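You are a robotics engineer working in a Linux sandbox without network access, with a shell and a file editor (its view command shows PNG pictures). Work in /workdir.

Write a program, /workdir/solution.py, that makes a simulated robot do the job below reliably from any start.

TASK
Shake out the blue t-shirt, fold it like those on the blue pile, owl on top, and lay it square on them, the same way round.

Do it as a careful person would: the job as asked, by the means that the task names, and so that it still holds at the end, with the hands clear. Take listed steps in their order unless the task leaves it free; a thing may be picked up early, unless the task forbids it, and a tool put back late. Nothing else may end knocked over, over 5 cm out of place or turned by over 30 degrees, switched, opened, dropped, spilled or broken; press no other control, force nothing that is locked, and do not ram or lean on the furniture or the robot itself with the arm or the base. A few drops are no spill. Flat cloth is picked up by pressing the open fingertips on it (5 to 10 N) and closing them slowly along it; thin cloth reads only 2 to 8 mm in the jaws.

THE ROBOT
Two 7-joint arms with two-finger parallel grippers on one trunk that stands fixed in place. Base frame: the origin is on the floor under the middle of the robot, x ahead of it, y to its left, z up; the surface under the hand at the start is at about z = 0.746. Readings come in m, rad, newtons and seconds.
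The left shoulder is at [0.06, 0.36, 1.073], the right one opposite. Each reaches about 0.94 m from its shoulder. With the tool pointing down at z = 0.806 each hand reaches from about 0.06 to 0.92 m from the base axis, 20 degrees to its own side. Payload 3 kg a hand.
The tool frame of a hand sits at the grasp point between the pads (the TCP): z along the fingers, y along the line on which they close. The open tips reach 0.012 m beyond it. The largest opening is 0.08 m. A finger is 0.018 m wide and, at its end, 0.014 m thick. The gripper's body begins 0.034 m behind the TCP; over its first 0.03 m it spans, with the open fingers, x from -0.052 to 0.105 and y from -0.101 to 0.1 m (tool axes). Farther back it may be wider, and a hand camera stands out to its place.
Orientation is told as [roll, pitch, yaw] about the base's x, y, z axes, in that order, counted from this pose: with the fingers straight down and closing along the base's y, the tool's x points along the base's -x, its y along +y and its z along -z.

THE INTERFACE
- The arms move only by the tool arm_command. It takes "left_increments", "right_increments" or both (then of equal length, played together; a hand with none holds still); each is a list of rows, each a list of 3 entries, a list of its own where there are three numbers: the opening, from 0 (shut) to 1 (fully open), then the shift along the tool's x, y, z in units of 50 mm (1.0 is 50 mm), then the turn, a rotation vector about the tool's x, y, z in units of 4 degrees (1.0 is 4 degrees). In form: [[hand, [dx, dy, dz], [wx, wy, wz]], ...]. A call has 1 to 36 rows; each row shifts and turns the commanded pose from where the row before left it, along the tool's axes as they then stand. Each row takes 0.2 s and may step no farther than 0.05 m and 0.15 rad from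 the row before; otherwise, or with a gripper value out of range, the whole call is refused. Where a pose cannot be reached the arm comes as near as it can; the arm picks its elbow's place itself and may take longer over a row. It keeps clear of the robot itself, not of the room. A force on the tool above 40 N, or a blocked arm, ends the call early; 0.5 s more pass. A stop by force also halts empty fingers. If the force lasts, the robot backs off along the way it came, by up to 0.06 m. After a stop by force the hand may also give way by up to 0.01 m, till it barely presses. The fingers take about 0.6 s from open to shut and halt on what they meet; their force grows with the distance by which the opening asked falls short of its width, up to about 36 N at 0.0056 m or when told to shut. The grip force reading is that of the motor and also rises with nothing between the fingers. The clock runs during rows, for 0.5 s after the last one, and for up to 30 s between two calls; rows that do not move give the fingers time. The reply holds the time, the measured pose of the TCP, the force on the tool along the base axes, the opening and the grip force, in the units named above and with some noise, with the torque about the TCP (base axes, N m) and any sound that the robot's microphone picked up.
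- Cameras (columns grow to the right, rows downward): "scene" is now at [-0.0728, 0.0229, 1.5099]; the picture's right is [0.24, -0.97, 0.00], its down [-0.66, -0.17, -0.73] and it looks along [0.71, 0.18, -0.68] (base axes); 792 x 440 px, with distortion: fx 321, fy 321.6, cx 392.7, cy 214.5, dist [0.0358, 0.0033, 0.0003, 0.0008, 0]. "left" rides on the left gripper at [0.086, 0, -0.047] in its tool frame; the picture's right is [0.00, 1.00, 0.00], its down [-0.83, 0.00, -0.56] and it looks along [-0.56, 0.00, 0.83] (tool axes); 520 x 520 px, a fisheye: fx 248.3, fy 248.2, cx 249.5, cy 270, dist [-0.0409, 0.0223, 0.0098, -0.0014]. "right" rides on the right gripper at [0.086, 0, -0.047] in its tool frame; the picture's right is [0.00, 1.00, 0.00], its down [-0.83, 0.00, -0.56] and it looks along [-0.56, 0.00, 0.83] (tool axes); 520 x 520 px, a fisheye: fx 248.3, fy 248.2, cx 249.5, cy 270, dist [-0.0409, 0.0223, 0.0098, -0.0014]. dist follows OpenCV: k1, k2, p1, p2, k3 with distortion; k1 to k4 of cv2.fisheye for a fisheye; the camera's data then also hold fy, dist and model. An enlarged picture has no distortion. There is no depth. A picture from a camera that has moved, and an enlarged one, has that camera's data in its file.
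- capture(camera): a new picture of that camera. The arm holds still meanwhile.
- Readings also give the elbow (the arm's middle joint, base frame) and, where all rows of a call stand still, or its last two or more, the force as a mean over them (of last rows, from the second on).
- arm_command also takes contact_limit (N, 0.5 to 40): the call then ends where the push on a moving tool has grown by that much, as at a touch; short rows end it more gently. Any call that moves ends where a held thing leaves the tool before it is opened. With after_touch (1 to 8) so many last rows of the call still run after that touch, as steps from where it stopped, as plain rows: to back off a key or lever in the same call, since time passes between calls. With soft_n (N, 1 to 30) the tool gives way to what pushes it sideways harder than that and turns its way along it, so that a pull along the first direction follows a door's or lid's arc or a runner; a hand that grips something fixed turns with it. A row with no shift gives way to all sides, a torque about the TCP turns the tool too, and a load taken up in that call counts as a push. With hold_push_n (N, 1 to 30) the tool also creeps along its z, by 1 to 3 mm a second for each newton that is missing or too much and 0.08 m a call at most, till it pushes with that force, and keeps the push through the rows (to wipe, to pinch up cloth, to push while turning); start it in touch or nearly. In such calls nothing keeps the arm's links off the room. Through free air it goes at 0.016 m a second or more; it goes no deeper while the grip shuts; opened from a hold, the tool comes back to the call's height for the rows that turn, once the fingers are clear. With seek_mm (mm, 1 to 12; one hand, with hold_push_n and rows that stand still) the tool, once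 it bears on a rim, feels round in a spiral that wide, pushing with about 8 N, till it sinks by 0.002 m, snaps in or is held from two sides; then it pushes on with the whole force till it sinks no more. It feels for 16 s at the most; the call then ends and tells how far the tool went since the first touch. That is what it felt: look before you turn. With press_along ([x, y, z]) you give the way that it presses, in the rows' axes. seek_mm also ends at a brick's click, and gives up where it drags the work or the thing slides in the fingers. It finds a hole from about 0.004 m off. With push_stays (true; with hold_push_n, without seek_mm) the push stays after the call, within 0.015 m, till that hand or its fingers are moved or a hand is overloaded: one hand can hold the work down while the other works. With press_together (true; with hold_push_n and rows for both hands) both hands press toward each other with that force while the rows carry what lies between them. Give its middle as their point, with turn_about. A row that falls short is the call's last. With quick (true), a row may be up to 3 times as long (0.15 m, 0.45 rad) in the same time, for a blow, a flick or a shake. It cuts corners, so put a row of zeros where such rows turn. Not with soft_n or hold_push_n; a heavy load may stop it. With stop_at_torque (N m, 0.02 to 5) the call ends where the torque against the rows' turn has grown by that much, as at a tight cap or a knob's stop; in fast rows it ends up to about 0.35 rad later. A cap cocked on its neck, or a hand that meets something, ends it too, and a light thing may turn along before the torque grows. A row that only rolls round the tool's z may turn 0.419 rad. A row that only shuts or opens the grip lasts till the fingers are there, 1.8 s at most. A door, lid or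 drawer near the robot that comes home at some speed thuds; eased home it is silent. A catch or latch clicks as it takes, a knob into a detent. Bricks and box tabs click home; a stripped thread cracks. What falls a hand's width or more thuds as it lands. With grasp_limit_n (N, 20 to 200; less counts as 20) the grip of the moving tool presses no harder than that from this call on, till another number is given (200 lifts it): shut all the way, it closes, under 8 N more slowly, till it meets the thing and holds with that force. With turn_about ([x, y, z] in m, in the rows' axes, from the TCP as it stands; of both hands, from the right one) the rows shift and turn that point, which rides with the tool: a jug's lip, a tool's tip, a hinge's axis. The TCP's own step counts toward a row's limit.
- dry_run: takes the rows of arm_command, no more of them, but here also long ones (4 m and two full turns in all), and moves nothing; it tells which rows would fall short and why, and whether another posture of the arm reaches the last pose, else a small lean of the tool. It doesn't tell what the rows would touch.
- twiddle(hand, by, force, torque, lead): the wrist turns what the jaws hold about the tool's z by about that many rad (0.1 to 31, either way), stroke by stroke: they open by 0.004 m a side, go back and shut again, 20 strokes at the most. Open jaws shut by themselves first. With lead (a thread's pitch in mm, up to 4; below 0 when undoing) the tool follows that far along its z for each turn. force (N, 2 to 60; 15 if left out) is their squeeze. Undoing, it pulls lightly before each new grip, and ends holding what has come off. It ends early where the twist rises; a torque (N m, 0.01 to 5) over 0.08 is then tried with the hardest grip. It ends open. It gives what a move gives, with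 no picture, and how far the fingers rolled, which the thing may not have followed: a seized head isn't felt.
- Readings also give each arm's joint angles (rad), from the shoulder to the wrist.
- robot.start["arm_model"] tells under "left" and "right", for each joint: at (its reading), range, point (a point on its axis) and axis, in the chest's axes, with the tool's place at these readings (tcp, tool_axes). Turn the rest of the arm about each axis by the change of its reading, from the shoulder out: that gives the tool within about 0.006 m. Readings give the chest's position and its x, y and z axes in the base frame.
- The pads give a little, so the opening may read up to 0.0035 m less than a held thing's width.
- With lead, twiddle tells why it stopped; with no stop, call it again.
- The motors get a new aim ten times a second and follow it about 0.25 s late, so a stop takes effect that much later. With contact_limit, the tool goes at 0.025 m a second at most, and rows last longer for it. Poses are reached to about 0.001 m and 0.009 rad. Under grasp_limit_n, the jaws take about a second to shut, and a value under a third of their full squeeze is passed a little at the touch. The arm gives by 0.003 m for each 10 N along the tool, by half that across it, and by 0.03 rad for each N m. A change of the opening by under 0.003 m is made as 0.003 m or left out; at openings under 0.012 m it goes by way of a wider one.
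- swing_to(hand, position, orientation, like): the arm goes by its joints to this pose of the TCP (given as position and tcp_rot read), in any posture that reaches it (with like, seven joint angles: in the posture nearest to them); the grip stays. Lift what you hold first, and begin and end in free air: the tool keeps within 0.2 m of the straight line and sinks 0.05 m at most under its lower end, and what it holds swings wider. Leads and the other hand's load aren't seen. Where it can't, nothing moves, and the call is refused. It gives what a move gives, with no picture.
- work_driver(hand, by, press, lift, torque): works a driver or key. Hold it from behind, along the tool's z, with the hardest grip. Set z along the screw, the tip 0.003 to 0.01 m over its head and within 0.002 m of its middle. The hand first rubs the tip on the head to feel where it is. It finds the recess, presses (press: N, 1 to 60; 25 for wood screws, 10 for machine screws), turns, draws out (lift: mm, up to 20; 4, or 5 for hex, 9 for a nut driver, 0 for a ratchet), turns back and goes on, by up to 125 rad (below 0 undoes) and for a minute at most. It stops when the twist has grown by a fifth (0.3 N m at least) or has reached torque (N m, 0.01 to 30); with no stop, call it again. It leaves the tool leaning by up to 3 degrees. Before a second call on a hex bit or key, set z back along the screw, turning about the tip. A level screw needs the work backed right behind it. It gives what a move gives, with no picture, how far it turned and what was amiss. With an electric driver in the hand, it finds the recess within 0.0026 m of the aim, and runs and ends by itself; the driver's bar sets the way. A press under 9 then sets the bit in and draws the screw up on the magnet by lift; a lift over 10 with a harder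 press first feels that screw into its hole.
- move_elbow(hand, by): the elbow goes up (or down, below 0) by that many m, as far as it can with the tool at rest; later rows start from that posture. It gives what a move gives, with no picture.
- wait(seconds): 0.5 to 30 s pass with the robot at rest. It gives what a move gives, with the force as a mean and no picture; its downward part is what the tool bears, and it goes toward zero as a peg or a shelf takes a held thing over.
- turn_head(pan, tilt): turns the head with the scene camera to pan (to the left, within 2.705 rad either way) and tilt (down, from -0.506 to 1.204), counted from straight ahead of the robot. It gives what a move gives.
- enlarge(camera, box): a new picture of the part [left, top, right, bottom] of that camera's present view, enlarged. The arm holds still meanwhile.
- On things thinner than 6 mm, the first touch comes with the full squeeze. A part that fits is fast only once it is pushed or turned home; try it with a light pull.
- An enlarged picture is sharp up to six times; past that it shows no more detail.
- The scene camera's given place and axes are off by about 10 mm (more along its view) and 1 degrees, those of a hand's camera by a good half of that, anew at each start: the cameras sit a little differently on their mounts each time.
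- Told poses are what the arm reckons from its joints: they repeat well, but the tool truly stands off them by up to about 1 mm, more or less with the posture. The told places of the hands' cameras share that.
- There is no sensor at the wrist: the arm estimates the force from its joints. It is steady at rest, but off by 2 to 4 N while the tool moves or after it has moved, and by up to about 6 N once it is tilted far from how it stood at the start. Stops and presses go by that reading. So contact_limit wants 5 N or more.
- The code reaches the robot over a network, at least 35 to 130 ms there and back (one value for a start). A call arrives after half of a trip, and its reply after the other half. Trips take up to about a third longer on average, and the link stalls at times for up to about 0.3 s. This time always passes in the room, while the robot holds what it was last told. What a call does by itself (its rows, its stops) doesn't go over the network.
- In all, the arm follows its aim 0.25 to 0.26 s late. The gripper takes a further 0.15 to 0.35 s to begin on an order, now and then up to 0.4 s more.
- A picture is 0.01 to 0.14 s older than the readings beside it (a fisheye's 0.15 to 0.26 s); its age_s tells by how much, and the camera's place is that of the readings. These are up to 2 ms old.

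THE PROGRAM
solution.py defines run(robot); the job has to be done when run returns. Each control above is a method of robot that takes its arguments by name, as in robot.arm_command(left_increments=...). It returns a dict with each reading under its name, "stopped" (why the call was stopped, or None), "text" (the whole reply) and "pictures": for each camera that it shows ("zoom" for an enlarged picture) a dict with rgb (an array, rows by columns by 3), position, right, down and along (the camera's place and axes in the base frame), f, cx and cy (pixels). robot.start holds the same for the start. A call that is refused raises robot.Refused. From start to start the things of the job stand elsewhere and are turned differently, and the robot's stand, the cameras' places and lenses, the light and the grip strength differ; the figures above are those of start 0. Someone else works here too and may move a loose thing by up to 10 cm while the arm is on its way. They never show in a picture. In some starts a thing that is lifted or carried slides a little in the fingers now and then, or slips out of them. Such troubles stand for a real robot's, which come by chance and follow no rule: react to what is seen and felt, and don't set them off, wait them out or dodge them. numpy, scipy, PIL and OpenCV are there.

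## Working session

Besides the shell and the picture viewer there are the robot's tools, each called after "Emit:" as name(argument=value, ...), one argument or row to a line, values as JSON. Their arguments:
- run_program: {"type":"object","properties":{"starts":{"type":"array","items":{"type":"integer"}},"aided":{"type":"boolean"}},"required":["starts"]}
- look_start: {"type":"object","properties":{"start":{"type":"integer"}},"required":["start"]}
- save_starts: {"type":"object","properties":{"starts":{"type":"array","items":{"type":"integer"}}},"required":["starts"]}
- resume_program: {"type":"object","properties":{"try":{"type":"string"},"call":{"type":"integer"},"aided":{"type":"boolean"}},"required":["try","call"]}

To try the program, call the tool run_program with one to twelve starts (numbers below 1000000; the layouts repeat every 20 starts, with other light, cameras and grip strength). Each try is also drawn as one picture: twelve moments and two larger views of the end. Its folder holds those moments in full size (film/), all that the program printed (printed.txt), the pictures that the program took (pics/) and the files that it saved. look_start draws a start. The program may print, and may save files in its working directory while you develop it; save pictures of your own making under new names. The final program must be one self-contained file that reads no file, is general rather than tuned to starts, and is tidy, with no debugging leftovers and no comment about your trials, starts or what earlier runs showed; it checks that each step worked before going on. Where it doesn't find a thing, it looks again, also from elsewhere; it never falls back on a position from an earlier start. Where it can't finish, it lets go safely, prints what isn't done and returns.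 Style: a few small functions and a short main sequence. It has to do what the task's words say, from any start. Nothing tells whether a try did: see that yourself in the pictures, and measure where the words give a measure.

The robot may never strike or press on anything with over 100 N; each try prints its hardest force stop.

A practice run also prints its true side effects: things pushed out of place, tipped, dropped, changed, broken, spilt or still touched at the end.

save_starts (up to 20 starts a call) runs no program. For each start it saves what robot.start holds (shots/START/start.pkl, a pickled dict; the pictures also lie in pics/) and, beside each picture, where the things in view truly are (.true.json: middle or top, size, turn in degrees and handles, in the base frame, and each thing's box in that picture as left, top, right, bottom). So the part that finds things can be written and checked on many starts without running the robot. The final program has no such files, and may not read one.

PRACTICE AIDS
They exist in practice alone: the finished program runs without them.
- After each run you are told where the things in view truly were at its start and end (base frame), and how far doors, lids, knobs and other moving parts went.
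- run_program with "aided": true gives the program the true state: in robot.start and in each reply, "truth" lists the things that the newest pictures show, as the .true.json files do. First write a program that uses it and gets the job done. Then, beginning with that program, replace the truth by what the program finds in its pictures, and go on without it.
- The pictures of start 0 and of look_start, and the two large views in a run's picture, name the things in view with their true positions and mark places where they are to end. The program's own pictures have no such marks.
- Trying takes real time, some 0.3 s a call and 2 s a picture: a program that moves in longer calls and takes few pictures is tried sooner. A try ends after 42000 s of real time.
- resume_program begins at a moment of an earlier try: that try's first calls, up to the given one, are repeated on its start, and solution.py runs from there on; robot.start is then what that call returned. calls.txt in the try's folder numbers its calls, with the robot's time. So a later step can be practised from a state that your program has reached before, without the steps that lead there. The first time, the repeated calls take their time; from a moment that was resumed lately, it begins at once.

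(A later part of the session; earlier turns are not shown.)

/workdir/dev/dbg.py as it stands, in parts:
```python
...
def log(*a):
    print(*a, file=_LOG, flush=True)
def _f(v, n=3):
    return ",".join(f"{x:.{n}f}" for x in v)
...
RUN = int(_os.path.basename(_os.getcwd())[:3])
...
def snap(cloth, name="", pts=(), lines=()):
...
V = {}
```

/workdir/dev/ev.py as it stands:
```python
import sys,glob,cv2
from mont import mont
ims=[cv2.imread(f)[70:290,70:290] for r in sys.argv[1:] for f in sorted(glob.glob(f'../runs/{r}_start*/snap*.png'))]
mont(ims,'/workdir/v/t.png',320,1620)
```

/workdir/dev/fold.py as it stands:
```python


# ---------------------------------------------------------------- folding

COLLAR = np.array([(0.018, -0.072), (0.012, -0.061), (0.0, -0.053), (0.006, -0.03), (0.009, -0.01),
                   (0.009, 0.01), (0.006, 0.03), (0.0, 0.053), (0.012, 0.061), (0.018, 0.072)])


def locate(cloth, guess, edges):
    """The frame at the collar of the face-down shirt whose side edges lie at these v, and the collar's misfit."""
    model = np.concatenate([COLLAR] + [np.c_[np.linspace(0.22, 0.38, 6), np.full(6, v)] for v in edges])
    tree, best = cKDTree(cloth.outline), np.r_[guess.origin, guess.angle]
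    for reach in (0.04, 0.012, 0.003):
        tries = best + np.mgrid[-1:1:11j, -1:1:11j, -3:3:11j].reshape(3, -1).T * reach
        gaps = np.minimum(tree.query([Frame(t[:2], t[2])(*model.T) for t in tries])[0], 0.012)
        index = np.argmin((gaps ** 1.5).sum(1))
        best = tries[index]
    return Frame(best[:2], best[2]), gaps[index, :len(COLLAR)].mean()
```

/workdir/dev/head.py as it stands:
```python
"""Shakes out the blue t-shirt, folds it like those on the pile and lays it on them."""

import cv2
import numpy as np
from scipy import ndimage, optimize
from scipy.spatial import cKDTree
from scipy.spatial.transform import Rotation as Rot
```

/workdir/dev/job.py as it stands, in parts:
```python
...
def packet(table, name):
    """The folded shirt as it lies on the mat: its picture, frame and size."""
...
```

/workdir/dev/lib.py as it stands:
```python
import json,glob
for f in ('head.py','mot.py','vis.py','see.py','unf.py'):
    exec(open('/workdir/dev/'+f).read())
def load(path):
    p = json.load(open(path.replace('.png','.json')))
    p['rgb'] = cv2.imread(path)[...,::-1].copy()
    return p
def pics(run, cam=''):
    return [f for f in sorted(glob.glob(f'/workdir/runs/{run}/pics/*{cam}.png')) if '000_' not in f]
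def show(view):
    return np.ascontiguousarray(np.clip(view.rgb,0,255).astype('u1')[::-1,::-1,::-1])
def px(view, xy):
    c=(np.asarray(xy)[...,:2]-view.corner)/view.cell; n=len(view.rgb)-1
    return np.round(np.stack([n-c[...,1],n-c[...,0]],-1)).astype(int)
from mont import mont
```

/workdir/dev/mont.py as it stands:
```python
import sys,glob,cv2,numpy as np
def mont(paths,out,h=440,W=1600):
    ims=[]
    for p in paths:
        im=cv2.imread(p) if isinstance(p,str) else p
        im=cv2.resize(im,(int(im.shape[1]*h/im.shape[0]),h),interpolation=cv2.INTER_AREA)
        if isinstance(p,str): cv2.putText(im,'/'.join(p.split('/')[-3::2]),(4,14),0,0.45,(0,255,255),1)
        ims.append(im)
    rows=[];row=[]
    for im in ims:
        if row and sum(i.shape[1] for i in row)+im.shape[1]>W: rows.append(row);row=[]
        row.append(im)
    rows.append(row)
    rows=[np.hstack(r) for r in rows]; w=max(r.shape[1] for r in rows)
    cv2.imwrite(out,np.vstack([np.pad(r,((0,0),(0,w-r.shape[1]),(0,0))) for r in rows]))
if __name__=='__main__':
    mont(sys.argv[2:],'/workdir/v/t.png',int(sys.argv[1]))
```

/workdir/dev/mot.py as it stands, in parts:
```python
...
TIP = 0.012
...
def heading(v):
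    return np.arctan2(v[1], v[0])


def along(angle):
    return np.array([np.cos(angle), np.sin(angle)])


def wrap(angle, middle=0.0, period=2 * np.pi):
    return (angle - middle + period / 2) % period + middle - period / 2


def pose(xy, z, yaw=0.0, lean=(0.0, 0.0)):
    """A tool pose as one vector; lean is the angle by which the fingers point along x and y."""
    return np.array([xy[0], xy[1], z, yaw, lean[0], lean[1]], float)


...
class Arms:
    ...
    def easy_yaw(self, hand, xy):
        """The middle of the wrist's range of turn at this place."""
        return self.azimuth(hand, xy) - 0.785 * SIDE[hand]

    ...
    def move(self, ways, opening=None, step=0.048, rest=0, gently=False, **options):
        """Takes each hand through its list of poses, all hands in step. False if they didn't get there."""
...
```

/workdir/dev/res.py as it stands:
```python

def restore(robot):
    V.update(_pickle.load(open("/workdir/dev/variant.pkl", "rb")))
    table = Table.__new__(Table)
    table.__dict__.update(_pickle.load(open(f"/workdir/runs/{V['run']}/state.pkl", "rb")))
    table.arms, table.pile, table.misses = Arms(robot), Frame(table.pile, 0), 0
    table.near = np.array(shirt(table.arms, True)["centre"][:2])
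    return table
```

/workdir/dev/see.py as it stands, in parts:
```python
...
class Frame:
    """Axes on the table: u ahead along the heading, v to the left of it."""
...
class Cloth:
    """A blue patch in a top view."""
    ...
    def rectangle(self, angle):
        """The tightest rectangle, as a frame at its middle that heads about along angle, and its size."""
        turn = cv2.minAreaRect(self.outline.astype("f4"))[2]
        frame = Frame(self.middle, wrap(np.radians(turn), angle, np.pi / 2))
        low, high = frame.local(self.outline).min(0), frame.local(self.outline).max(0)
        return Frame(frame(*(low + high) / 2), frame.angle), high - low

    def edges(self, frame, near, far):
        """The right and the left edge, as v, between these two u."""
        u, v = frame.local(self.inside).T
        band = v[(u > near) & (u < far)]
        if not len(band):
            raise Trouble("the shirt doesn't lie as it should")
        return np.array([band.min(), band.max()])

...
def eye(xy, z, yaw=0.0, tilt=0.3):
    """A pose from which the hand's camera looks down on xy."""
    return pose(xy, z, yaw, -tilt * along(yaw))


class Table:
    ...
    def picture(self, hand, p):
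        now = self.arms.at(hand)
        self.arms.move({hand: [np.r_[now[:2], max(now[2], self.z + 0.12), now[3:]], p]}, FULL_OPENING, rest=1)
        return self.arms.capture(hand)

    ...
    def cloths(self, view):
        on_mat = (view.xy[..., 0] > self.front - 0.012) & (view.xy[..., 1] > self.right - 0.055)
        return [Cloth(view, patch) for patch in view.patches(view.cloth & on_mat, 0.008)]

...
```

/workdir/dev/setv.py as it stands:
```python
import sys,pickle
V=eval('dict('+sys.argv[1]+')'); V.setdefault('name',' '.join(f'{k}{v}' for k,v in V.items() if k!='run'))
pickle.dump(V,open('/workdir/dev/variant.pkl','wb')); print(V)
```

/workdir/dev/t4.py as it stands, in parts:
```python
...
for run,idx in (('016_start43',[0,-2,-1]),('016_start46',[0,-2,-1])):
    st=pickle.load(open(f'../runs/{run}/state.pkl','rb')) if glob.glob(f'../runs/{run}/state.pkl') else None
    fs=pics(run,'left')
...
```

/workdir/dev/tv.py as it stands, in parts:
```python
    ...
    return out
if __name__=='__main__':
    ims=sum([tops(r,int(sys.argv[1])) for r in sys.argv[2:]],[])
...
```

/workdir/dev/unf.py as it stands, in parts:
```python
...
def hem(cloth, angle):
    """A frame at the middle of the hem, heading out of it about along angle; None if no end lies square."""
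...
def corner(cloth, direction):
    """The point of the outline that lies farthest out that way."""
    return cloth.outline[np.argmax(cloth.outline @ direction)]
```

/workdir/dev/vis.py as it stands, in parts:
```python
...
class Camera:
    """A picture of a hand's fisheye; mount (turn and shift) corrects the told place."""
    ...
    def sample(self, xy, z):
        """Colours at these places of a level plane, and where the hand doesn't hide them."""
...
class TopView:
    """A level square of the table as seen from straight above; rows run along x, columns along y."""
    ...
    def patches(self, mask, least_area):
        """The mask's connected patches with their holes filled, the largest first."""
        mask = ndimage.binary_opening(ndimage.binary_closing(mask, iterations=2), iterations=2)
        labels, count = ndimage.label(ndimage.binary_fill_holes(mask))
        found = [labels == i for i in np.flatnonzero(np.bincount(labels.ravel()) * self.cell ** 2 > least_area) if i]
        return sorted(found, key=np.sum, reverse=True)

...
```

View /workdir/v/t.png

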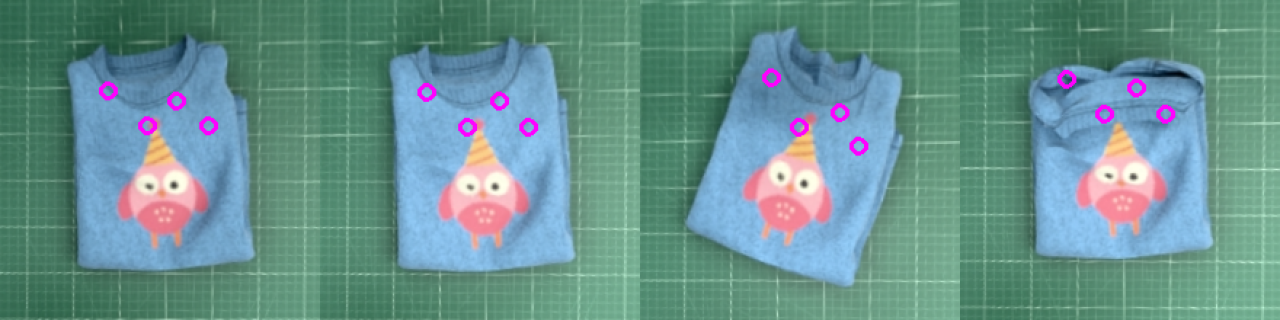

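```bash
cd /workdir/dev
grep -h 'snap.*pile' ../runs/026_start90/log.txt; grep -h '^\[1[12][0-9] cap' ../runs/026_start90/log.txt
cat > x32.py <<'E'

def run(robot):
    table = restore(robot)
    arms = table.arms
    top = table.z + 0.042
    import json
    f = sorted(__import__("glob").glob(f"/workdir/runs/{V['run']}/pics/*left.png"))[-4]
    p = json.load(open(f.replace(".png", ".json"))); p["rgb"] = cv2.imread(f)[..., ::-1].copy()
    view = TopView(Camera(p, table.mounts["left"]), table.pile.origin, 0.2, top - 0.008)
    pile, size = max(table.cloths(view), key=lambda c: c.area).rectangle(0)
    size = size + 0.006
    def look(name):
        view = table.view("left", eye(pile.origin + [0.06, 0], top + 0.33), pile.origin, 0.27, top + 0.015)
        cloth = max(table.cloths(view), key=lambda c: c.area)
        local = pile.local(cloth.outline)
        over = np.c_[local, -local] - np.r_[size, size] / 2
        snap(cloth, f"{name} " + _f(1000 * over.max(0), 0), [], [pile(np.array([-1, -1, 1, 1, -1]) * size[0] / 2, np.array([-1, 1, 1, -1, -1]) * size[1] / 2)])
        return cloth, over
    cloth, over = look("a")
    for k in range(2):
        side = over.max(0).argmax()
        depth = over[:, side].max()
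        if depth < 0.006:
            break
        out = along(pile.angle + side * np.pi / 2)
        far = over[:, side] > depth - 0.008
        spot = (cloth.outline[far] - over[far, side, None] * out).mean(0)
        yaw = wrap(heading(-out), arms.easy_yaw("left", spot))
        way = [(depth + 0.03, 0.08), (depth + 0.03, -0.015), (0.018, 0.0), (0.009 - V["push"], 0.005), (0.03, 0.02), (0.03, 0.08)]
        arms.move({"left": [pose(spot + d * out, top + TIP + z, yaw, -V["lean"] * out) for d, z in way[:1]]}, V["g"])
        arms.move({"left": [pose(spot + d * out, top + TIP + z, yaw, -V["lean"] * out) for d, z in way[1:]]}, V["g"], step=0.012)
        cloth, over = look("b")
    way = [pose(pile(u, 0), top + TIP + z, pile.angle) for u in (-0.07, -0.02, 0.03) for z in (0.065, 0.012, 0.065)]
    arms.move({"left": way[:1]})
    arms.move({"left": way}, 0.08, step=0.02)
    look("c")
    table.picture("left", pose(pile(0.0, -0.2), top + 0.1, np.pi / 2, (0, 0.2)))
E
./build.sh head.py mot.py vis.py see.py unf.py fold.py dbg.py job.py res.py x32.py; python3 setv.py 'run="026_start90",push=0.008,lean=0.3,g=0.03'; ls ../runs/026_start90/pics/*left.png | tail -4
```

```text
snap 11 pile 0.218x0.183 0.016
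[118 cap 1s t=272] taken
[120 cap 1s t=276] taken
built
{'run': '026_start90', 'push': 0.008, 'lean': 0.3, 'g': 0.03, 'name': 'push0.008 lean0.3 g0.03'}
../runs/026_start90/pics/150_left.png
../runs/026_start90/pics/152_left.png
../runs/026_start90/pics/164_left.png
../runs/026_start90/pics/167_left.png
```

Emit:
resume_program(
  try="026_start90",
  call=129,
  aided=true,
)

```text
start 90: the program ran to its end; ended at 343 s after 16 calls; force stops 0; side effects: none; picture: runs/032_start90/film.png
truly, at the start (base frame, m): blue t-shirt middle [0.679, 0.018, 0.774], its own corners (two of the hem, then the upper outer ends) [[0.6, 0.013, 0.743], [0.672, 0.022, 0.743], [0.73, -0.08, 0.743], [0.623, 0.095, 0.743]], the middle of its top edge [0.763, -0.003, 0.747], 21% lying open; purple album page middle [0.524, -0.305, 0.756], turned -90.0 degrees; blue album page middle [0.612, -0.305, 0.756], turned -90.0 degrees; spacer strip middle [0.662, -0.4, 0.755], turned -90.0 degrees; yellow album page middle [0.7, -0.305, 0.756], turned -90.0 degrees; album back cover middle [0.552, -0.5, 0.767], turned -90.0 degrees; spacer strip middle [0.662, -0.45, 0.755], turned -90.0 degrees; spacer strip middle [0.662, -0.5, 0.755], turned -90.0 degrees
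truly, at the end (base frame, m): blue t-shirt middle [0.405, 0.62, 0.797], its own corners (two of the hem, then the upper outer ends) [[0.484, 0.664, 0.791], [0.464, 0.617, 0.794], [0.433, 0.53, 0.799], [0.419, 0.591, 0.799]], the middle of its top edge [0.518, 0.642, 0.785], 29% lying open; folded blue t-shirt middle [0.419, 0.621, 0.773], turned -89.0 degrees; folded blue t-shirt middle [0.429, 0.625, 0.752], turned -91.0 degrees; yellow napkin middle [0.662, 0.583, 0.766], its own corners [[0.688, 0.68, 0.768], [0.655, 0.578, 0.742], [0.716, 0.484, 0.742], [0.728, 0.649, 0.742]], 29% lying open; purple album page middle [0.524, -0.305, 0.756], turned -90.0 degrees; album back cover middle [0.552, -0.5, 0.767], turned -90.0 degrees; blue album page middle [0.612, -0.305, 0.756], turned -90.0 degrees; spacer strip middle [0.662, -0.4, 0.755], turned -90.0 degrees; spacer strip middle [0.662, -0.45, 0.755], turned -90.0 degrees; spacer strip middle [0.662, -0.5, 0.755], turned -90.0 degrees; yellow album page middle [0.7, -0.305, 0.756], turned -90.0 degrees
```

```bash
cd /workdir/dev; cat > ev.py <<'E'
import sys,glob,cv2
from mont import mont
ims=[]
for r in sys.argv[1:]:
    ims+=[cv2.imread(f)[70:290,70:290] for f in sorted(glob.glob(f'../runs/{r}_start*/snap*.png'))]
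    ims+=[cv2.imread(sorted(glob.glob(f'../runs/{r}_start*/pics/*left.png'))[-1])[180:400,100:420]]
mont(ims,'/workdir/v/t.png',290,1640)
E
python3 ev.py 032; grep -h -E '^snap| T |stopped' ../runs/032_*/log.txt | sed 's/.*own//' | cut -c1-200
```

```text
 0.484,0.663,0.791 0.464,0.616,0.794 0.431,0.527,0.794 0.419,0.591,0.801 mid 0.406,0.619,0.794 size 0.178,0.190,0.228 N 0.516,0.640,0.785 open 0.29 top 0.835
snap 1 a -2,5,2,25
 0.484,0.663,0.791 0.464,0.617,0.794 0.432,0.531,0.801 0.419,0.592,0.802 mid 0.410,0.624,0.798 size 0.179,0.198,0.208 N 0.517,0.641,0.785 open 0.28 top 0.835
snap 2 b -1,6,2,16
 0.484,0.663,0.791 0.464,0.617,0.794 0.433,0.532,0.802 0.419,0.592,0.802 mid 0.410,0.624,0.799 size 0.179,0.198,0.207 N 0.517,0.642,0.785 open 0.28 top 0.835
snap 3 b -1,6,2,14
 0.484,0.664,0.791 0.464,0.617,0.794 0.433,0.530,0.799 0.419,0.591,0.799 mid 0.410,0.624,0.797 size 0.180,0.200,0.209 N 0.518,0.642,0.785 open 0.29 top 0.827
snap 4 c -1,7,3,16
 0.484,0.664,0.791 0.464,0.617,0.794 0.433,0.530,0.799 0.419,0.591,0.799 mid 0.410,0.624,0.797 size 0.180,0.200,0.209 N 0.518,0.642,0.785 open 0.29 top 0.827
```

View /workdir/v/t.png

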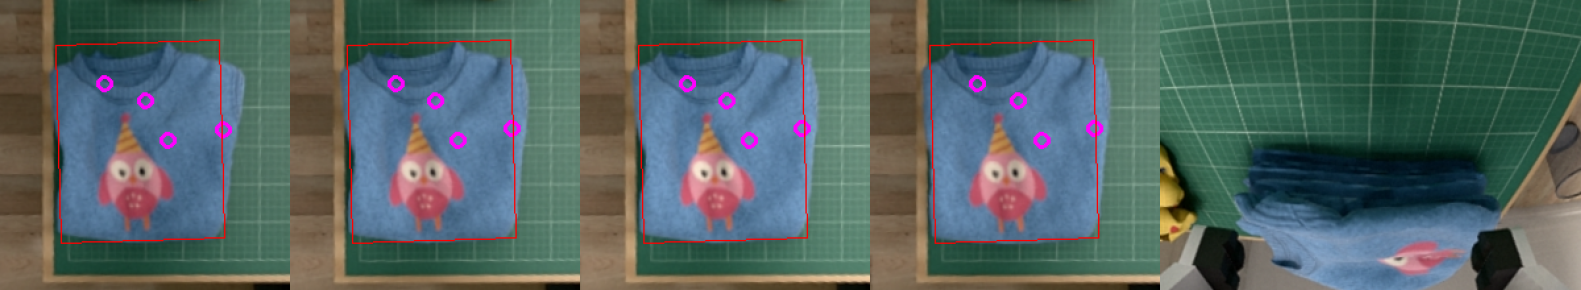

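```bash
cd /workdir/dev; python3 setv.py 'run="026_start90",push=0.024,lean=0.3,g=0.04'
```

```text
{'run': '026_start90', 'push': 0.024, 'lean': 0.3, 'g': 0.04, 'name': 'push0.024 lean0.3 g0.04'}
```

Emit:
resume_program(
  try="026_start90",
  call=129,
  aided=true,
)

```text
start 90: the program ran to its end; ended at 345 s after 16 calls; force stops 0; side effects: none; picture: runs/033_start90/film.png
truly, at the start (base frame, m): blue t-shirt middle [0.679, 0.018, 0.774], its own corners (two of the hem, then the upper outer ends) [[0.6, 0.013, 0.743], [0.672, 0.022, 0.743], [0.73, -0.08, 0.743], [0.623, 0.095, 0.743]], the middle of its top edge [0.763, -0.003, 0.747], 21% lying open; purple album page middle [0.524, -0.305, 0.756], turned -90.0 degrees; blue album page middle [0.612, -0.305, 0.756], turned -90.0 degrees; spacer strip middle [0.662, -0.4, 0.755], turned -90.0 degrees; yellow album page middle [0.7, -0.305, 0.756], turned -90.0 degrees; album back cover middle [0.552, -0.5, 0.767], turned -90.0 degrees; spacer strip middle [0.662, -0.45, 0.755], turned -90.0 degrees; spacer strip middle [0.662, -0.5, 0.755], turned -90.0 degrees
truly, at the end (base frame, m): blue t-shirt middle [0.404, 0.621, 0.797], its own corners (two of the hem, then the upper outer ends) [[0.484, 0.664, 0.791], [0.464, 0.619, 0.795], [0.431, 0.534, 0.801], [0.419, 0.592, 0.799]], the middle of its top edge [0.518, 0.642, 0.785], 28% lying open; folded blue t-shirt middle [0.419, 0.62, 0.773], turned -89.0 degrees; folded blue t-shirt middle [0.429, 0.624, 0.752], turned -91.0 degrees; yellow napkin middle [0.662, 0.583, 0.766], its own corners [[0.688, 0.68, 0.768], [0.655, 0.578, 0.742], [0.716, 0.484, 0.742], [0.728, 0.649, 0.742]], 29% lying open; purple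 album page middle [0.524, -0.305, 0.756], turned -90.0 degrees; album back cover middle [0.552, -0.5, 0.767], turned -90.0 degrees; blue album page middle [0.612, -0.305, 0.756], turned -90.0 degrees; spacer strip middle [0.662, -0.4, 0.755], turned -90.0 degrees; spacer strip middle [0.662, -0.45, 0.755], turned -90.0 degrees; spacer strip middle [0.662, -0.5, 0.755], turned -90.0 degrees; yellow album page middle [0.7, -0.305, 0.756], turned -90.0 degrees
```

```bash
cd /workdir/dev; python3 ev.py 033; grep -h -E '^snap| T |stopped' ../runs/033_*/log.txt | sed 's/.*mid//' | cut -c1-200
```

```text
 0.406,0.619,0.794 size 0.178,0.190,0.228 N 0.516,0.640,0.785 open 0.29 top 0.835
snap 1 a -2,5,2,25
 0.410,0.627,0.799 size 0.180,0.198,0.195 N 0.517,0.641,0.785 open 0.27 top 0.835
snap 2 b -2,5,2,8
 0.410,0.628,0.800 size 0.179,0.197,0.194 N 0.517,0.641,0.785 open 0.27 top 0.835
snap 3 b -2,6,2,5
 0.410,0.627,0.798 size 0.180,0.198,0.199 N 0.518,0.642,0.785 open 0.28 top 0.827
snap 4 c -2,7,4,8
 0.410,0.627,0.798 size 0.180,0.198,0.199 N 0.518,0.642,0.785 open 0.28 top 0.827
```

View /workdir/v/t.png

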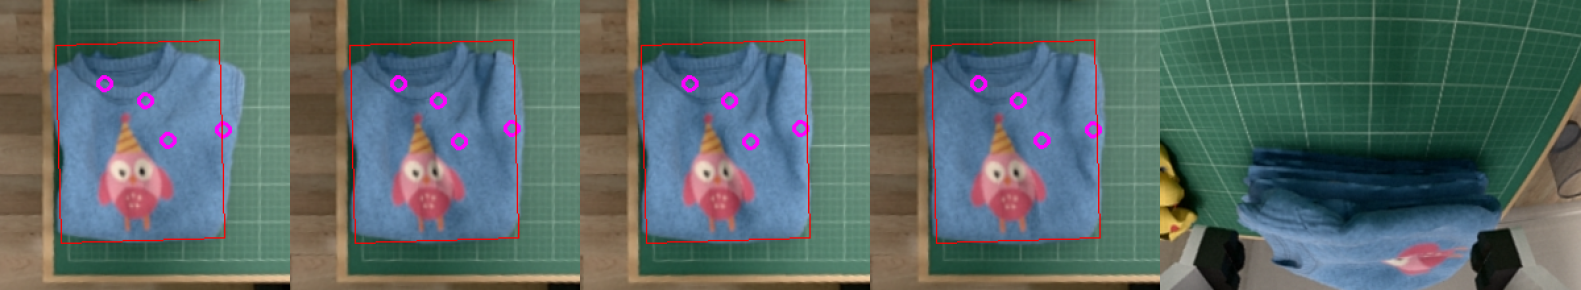

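```bash
cd /workdir/dev
cat > hm.py <<'E'
from lib import *
import pickle,sys,re
def height(ps,mount,mid):
    zs=np.arange(0.738,0.85,0.002); S=[]
    for z in zs:
        g=[]
        for p in ps:
            v=TopView.__new__(TopView); st=np.arange(0,0.28,0.001); xy=np.asarray(mid)-0.14+np.stack(np.meshgrid(st,st,indexing='ij'),-1)
            a=np.log(Camera(p,mount).sample(xy,z)[0].mean(-1)+4); a=cv2.GaussianBlur(a,(0,0),0.8)-cv2.GaussianBlur(a,(0,0),4)
            g.append(a/np.sqrt(cv2.GaussianBlur(a*a,(0,0),4)+1e-6))
        S.append(cv2.GaussianBlur(g[0]*g[1],(0,0),5))
    S=np.array(S); return ndimage.median_filter(zs[S.argmax(0)],7)
if __name__=='__main__':
    ims=[]
    for s in sys.argv[2].split(','):
        run=f'{sys.argv[1]}_start{s}'; st=pickle.load(open(f'../runs/{run}/state.pkl','rb')); f=pics(run,'left')
        for name,fs in (('before',f[-5:-3]),('after',f[-3:-1])):
            h=height([load(x) for x in fs],st['mounts']['left'],st['pile'])-0.784
            im=cv2.applyColorMap(np.clip(h/0.055*255,0,255).astype('u1')[::-1,::-1].copy(),cv2.COLORMAP_JET)
            cv2.putText(im,f'{s} k{int(s)%4} {name}',(4,16),0,0.55,(255,255,255),1); ims.append(im)
    mont(ims,'/workdir/v/t.png',270,1620)
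E
python3 hm.py 027 100,104,97,105,99,103,107
```

```text
(no output)
```

View /workdir/v/t.png

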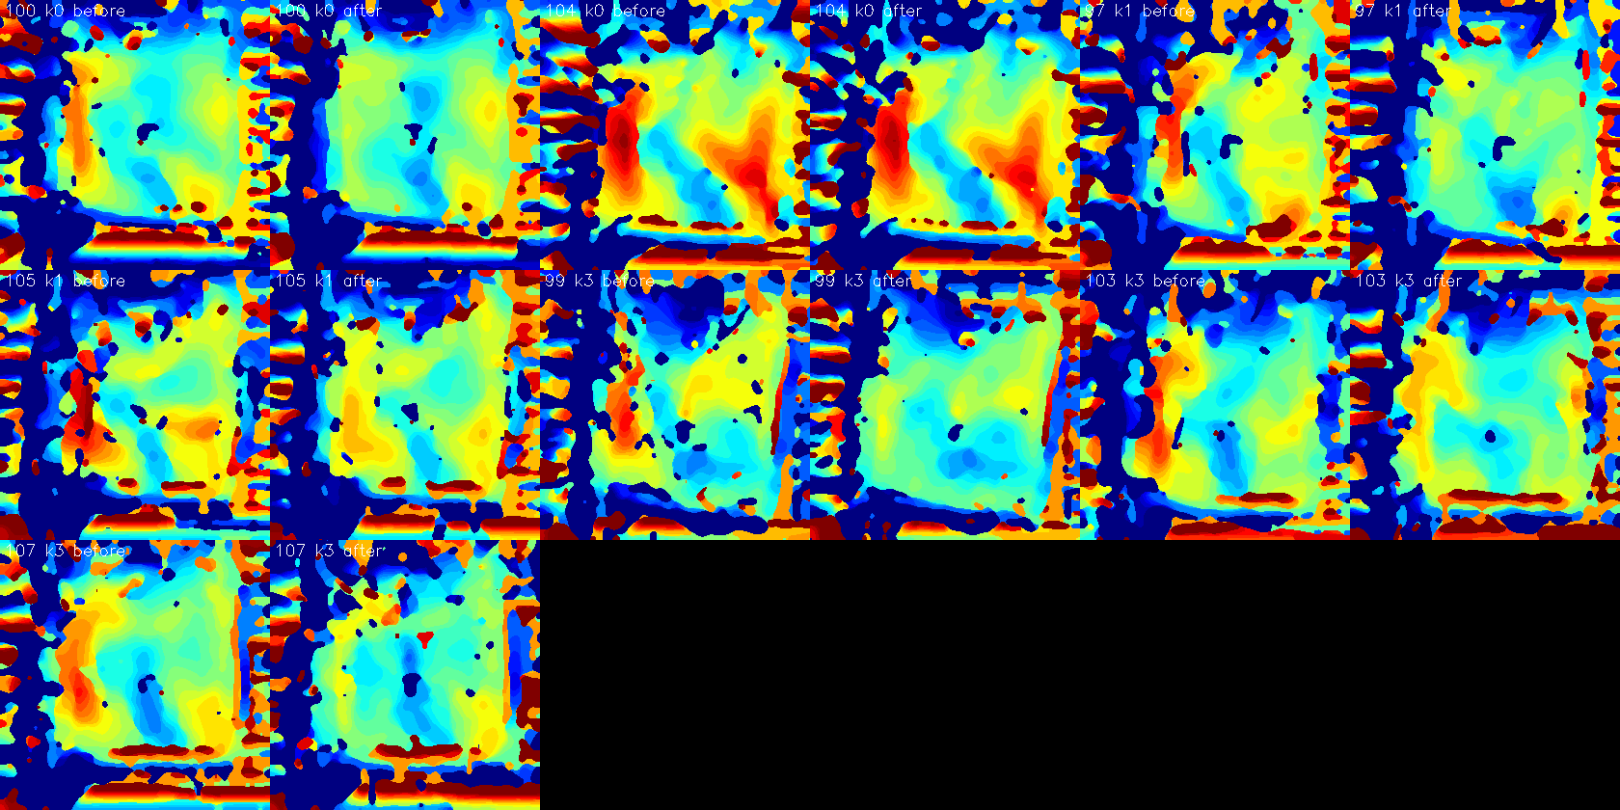

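```bash
cd /workdir/dev
cat > t8.py <<'E'
from lib import *
import pickle,sys,re
exec(open('fold.py').read())
def snaps(run,pat):
    L=open(f'../runs/{run}/log.txt').read().split('\n'); st=pickle.load(open(f'../runs/{run}/state.pkl','rb'))
    f=pics(run); n=-1
    fr=[l for l in L if l.startswith('frame')][0]; o=[float(x) for x in re.findall(r'-?\d+\.\d*(?:e-?\d+)?',fr)[:3]]
    for l in L:
        if re.match(r'\[\d+ cap',l): n+=1
        if l.startswith('snap') and re.search(pat,l):
            hand='left' if 'left' in f[n] else 'right'
            yield l,Camera(load(f[n]),st['mounts'][hand]),Frame(o[:2],o[2]),st
def cloth_at(cam,mid,z):
    v=TopView(cam,mid,0.36,z); return min([Cloth(v,p) for p in v.patches(v.cloth,0.02)],key=lambda c:np.linalg.norm(c.middle-mid))
if __name__=='__main__':
  R=[]
  for run in sorted(glob.glob('../runs/026_*'))+sorted(glob.glob('../runs/027_*')):
    run=run.split('/')[-1]
    for l,cam,frame,st in snaps(run,'side1.0' if '026' in run else 'flat'):
        c=cloth_at(cam,frame(0.2,0),st['z']+0.005); f,m=locate(c,frame,[-0.157,0.157]); u,v=f.local(c.outline).T
        sh=[u[abs(v-k)<0.003].min() if (abs(v-k)<0.003).any() else 0.2 for k in (-0.14,-0.1,-0.055,0,0.055,0.1,0.14)]
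        e=hem(c,frame.angle)
        R.append([run[3:].replace('_start',''),l.split()[-1],c.area,u.max(),*c.edges(f,0.36,0.39),*sh])
  A=np.array([r[2:] for r in R]); med=np.median(A,0); print(np.round(med,4))
  for r,a in zip(R,A):
    if abs(a-med).max()>0.009: print(r[0],r[1],np.round(1000*(a-med)).astype(int))
E
python3 t8.py
```

```text
[ 1.421e-01  4.297e-01 -1.608e-01  1.608e-01  3.640e-02  2.060e-02
  2.000e-04  1.200e-02  1.000e-03  2.330e-02  3.960e-02]
86 0.249 [ 1 14  4 -5 -4 -3  0  0  3  3  5]
87 0.217 [ 3 10 -1  2 -2 -2 -1  1  1  3  2]
89 0.252 [ 3  4 -1  0 -3 -2  0  0 25 15  7]
92 0.227 [ 4 11  0  1  3  1 -1  0  0  2  3]
100 E [-5  6 10 -7 -1 -1 -2  0  2  1  3]
101 F [-26  -4  40  -7   2  -5   1  -3   6   1   0]
101 A [-21   1  39  -5  12   2   1   1   1   3   4]
101 D [-19  -1  38  -5  10   1   3  -1  -2  -3  -1]
101 G [-30  -9   1 -44  -8   1   9 -10  13   7 160]
101 B [-19  -3  41  -2   7   2   3  -1  -2  -5  -5]
101 E [-25   1  38  -4  10   4  10  -1   1   4   8]
104 A [ 1 10  2 -2  2  3  0  0 -1  2  3]
105 C [-3  4  1  1 10  4  0  0 -1 -3 -3]
96 A [ 2  1  1  2 -3 -3 -5  0 15  5 -1]
99 D [ 4  3 -1  0 -3 -3 -1 -1 14  2  2]
```

```bash
cd /workdir/dev; grep -H -E 'snap.*side-?1\.[234]' ../runs/02[06]_start*/log.txt | sed -E 's/.*runs.//; s/.log.txt:snap [0-9]+//' | awk '$3>0.1' | tr '\n' ';'; echo; cat > t9.py <<'E'
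from t8 import *
for run in sorted(glob.glob('../runs/020_*'))+sorted(glob.glob('../runs/026_*')):
    run=run.split('/')[-1]
    for l,cam,frame,st in snaps(run,'lay1'):
        c=cloth_at(cam,frame(0.2,0),st['z']+0.005); e=hem(c,frame.angle)
        L,R=(corner(c,along(e.angle+s*np.pi/4)) for s in (1,-1))
        print(run[-2:],'%.3f %.3f %.2f'%(np.linalg.norm(L-R),c.area,e.angle-frame.angle),end=' | ')
    for l,cam,frame,st in list(snaps(run,'heap'))[-1:]:
        print('%.3f'%cloth_at(cam,st['near'],st['z']+0.005).area,end=' || ')
E
python3 t9.py; grep -n -E 'cap|grab' ../runs/027_start101/log.txt | sed -n '10,20p' | cut -c1-50 | tr '\n' ' '
```

```text
020_start63 side1.2 0.101 H3;020_start66 side1.2 0.103 H2;020_start67 side-1.2 0.104 H3;026_start84 side1.2 0.101;026_start91 side-1.2 0.101;026_start93 side-1.2 0.101;
60 0.302 0.093 -0.08 | 0.035 || 61 0.279 0.088 -0.14 | 0.036 || 62 0.303 0.090 -0.12 | 0.032 || 63 0.308 0.090 -0.12 | 0.031 || 64 0.282 0.083 -0.26 | 0.030 || 65 0.305 0.090 -0.16 | 0.030 || 66 0.304 0.090 -0.16 | 0.033 || 67 0.309 0.089 -0.16 | 0.031 || 68 0.293 0.091 -0.18 | 0.031 || 69 0.313 0.092 -0.12 | 0.031 || 70 0.292 0.090 -0.18 | 0.031 || 71 0.308 0.093 -0.16 | 0.031 || 84 0.292 0.086 -0.22 | 0.031 || 85 0.307 0.090 -0.12 | 0.031 || 86 0.297 0.089 -0.18 | 0.033 || 87 0.308 0.088 -0.18 | 0.031 || 88 0.305 0.090 -0.12 | 0.031 || 89 0.308 0.088 -0.16 | 0.031 || 90 0.311 0.090 -0.16 | 0.031 || 91 0.304 0.092 -0.12 | 0.031 || 92 0.310 0.092 -0.06 | 0.031 || 93 0.306 0.091 -0.16 | 0.031 || 94 0.308 0.090 -0.12 | 0.031 || 95 0.311 0.091 -0.08 | 0.031 || 37:[27 cap 1s t=58] taken 44:grab [4.4] 49:[36 cap 1s t=75] taken 56:grab [3.2] 61:[45 cap 1s t=92] taken 68:grab [3.6, 3.0] 78:[59 cap 1s t=126] taken 83:grab [3.2, 3.0] 91:[70 cap 1s t=158] taken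 98:grab [3.6, 2.2] 106:[81 cap 1s t=190] taken 
```

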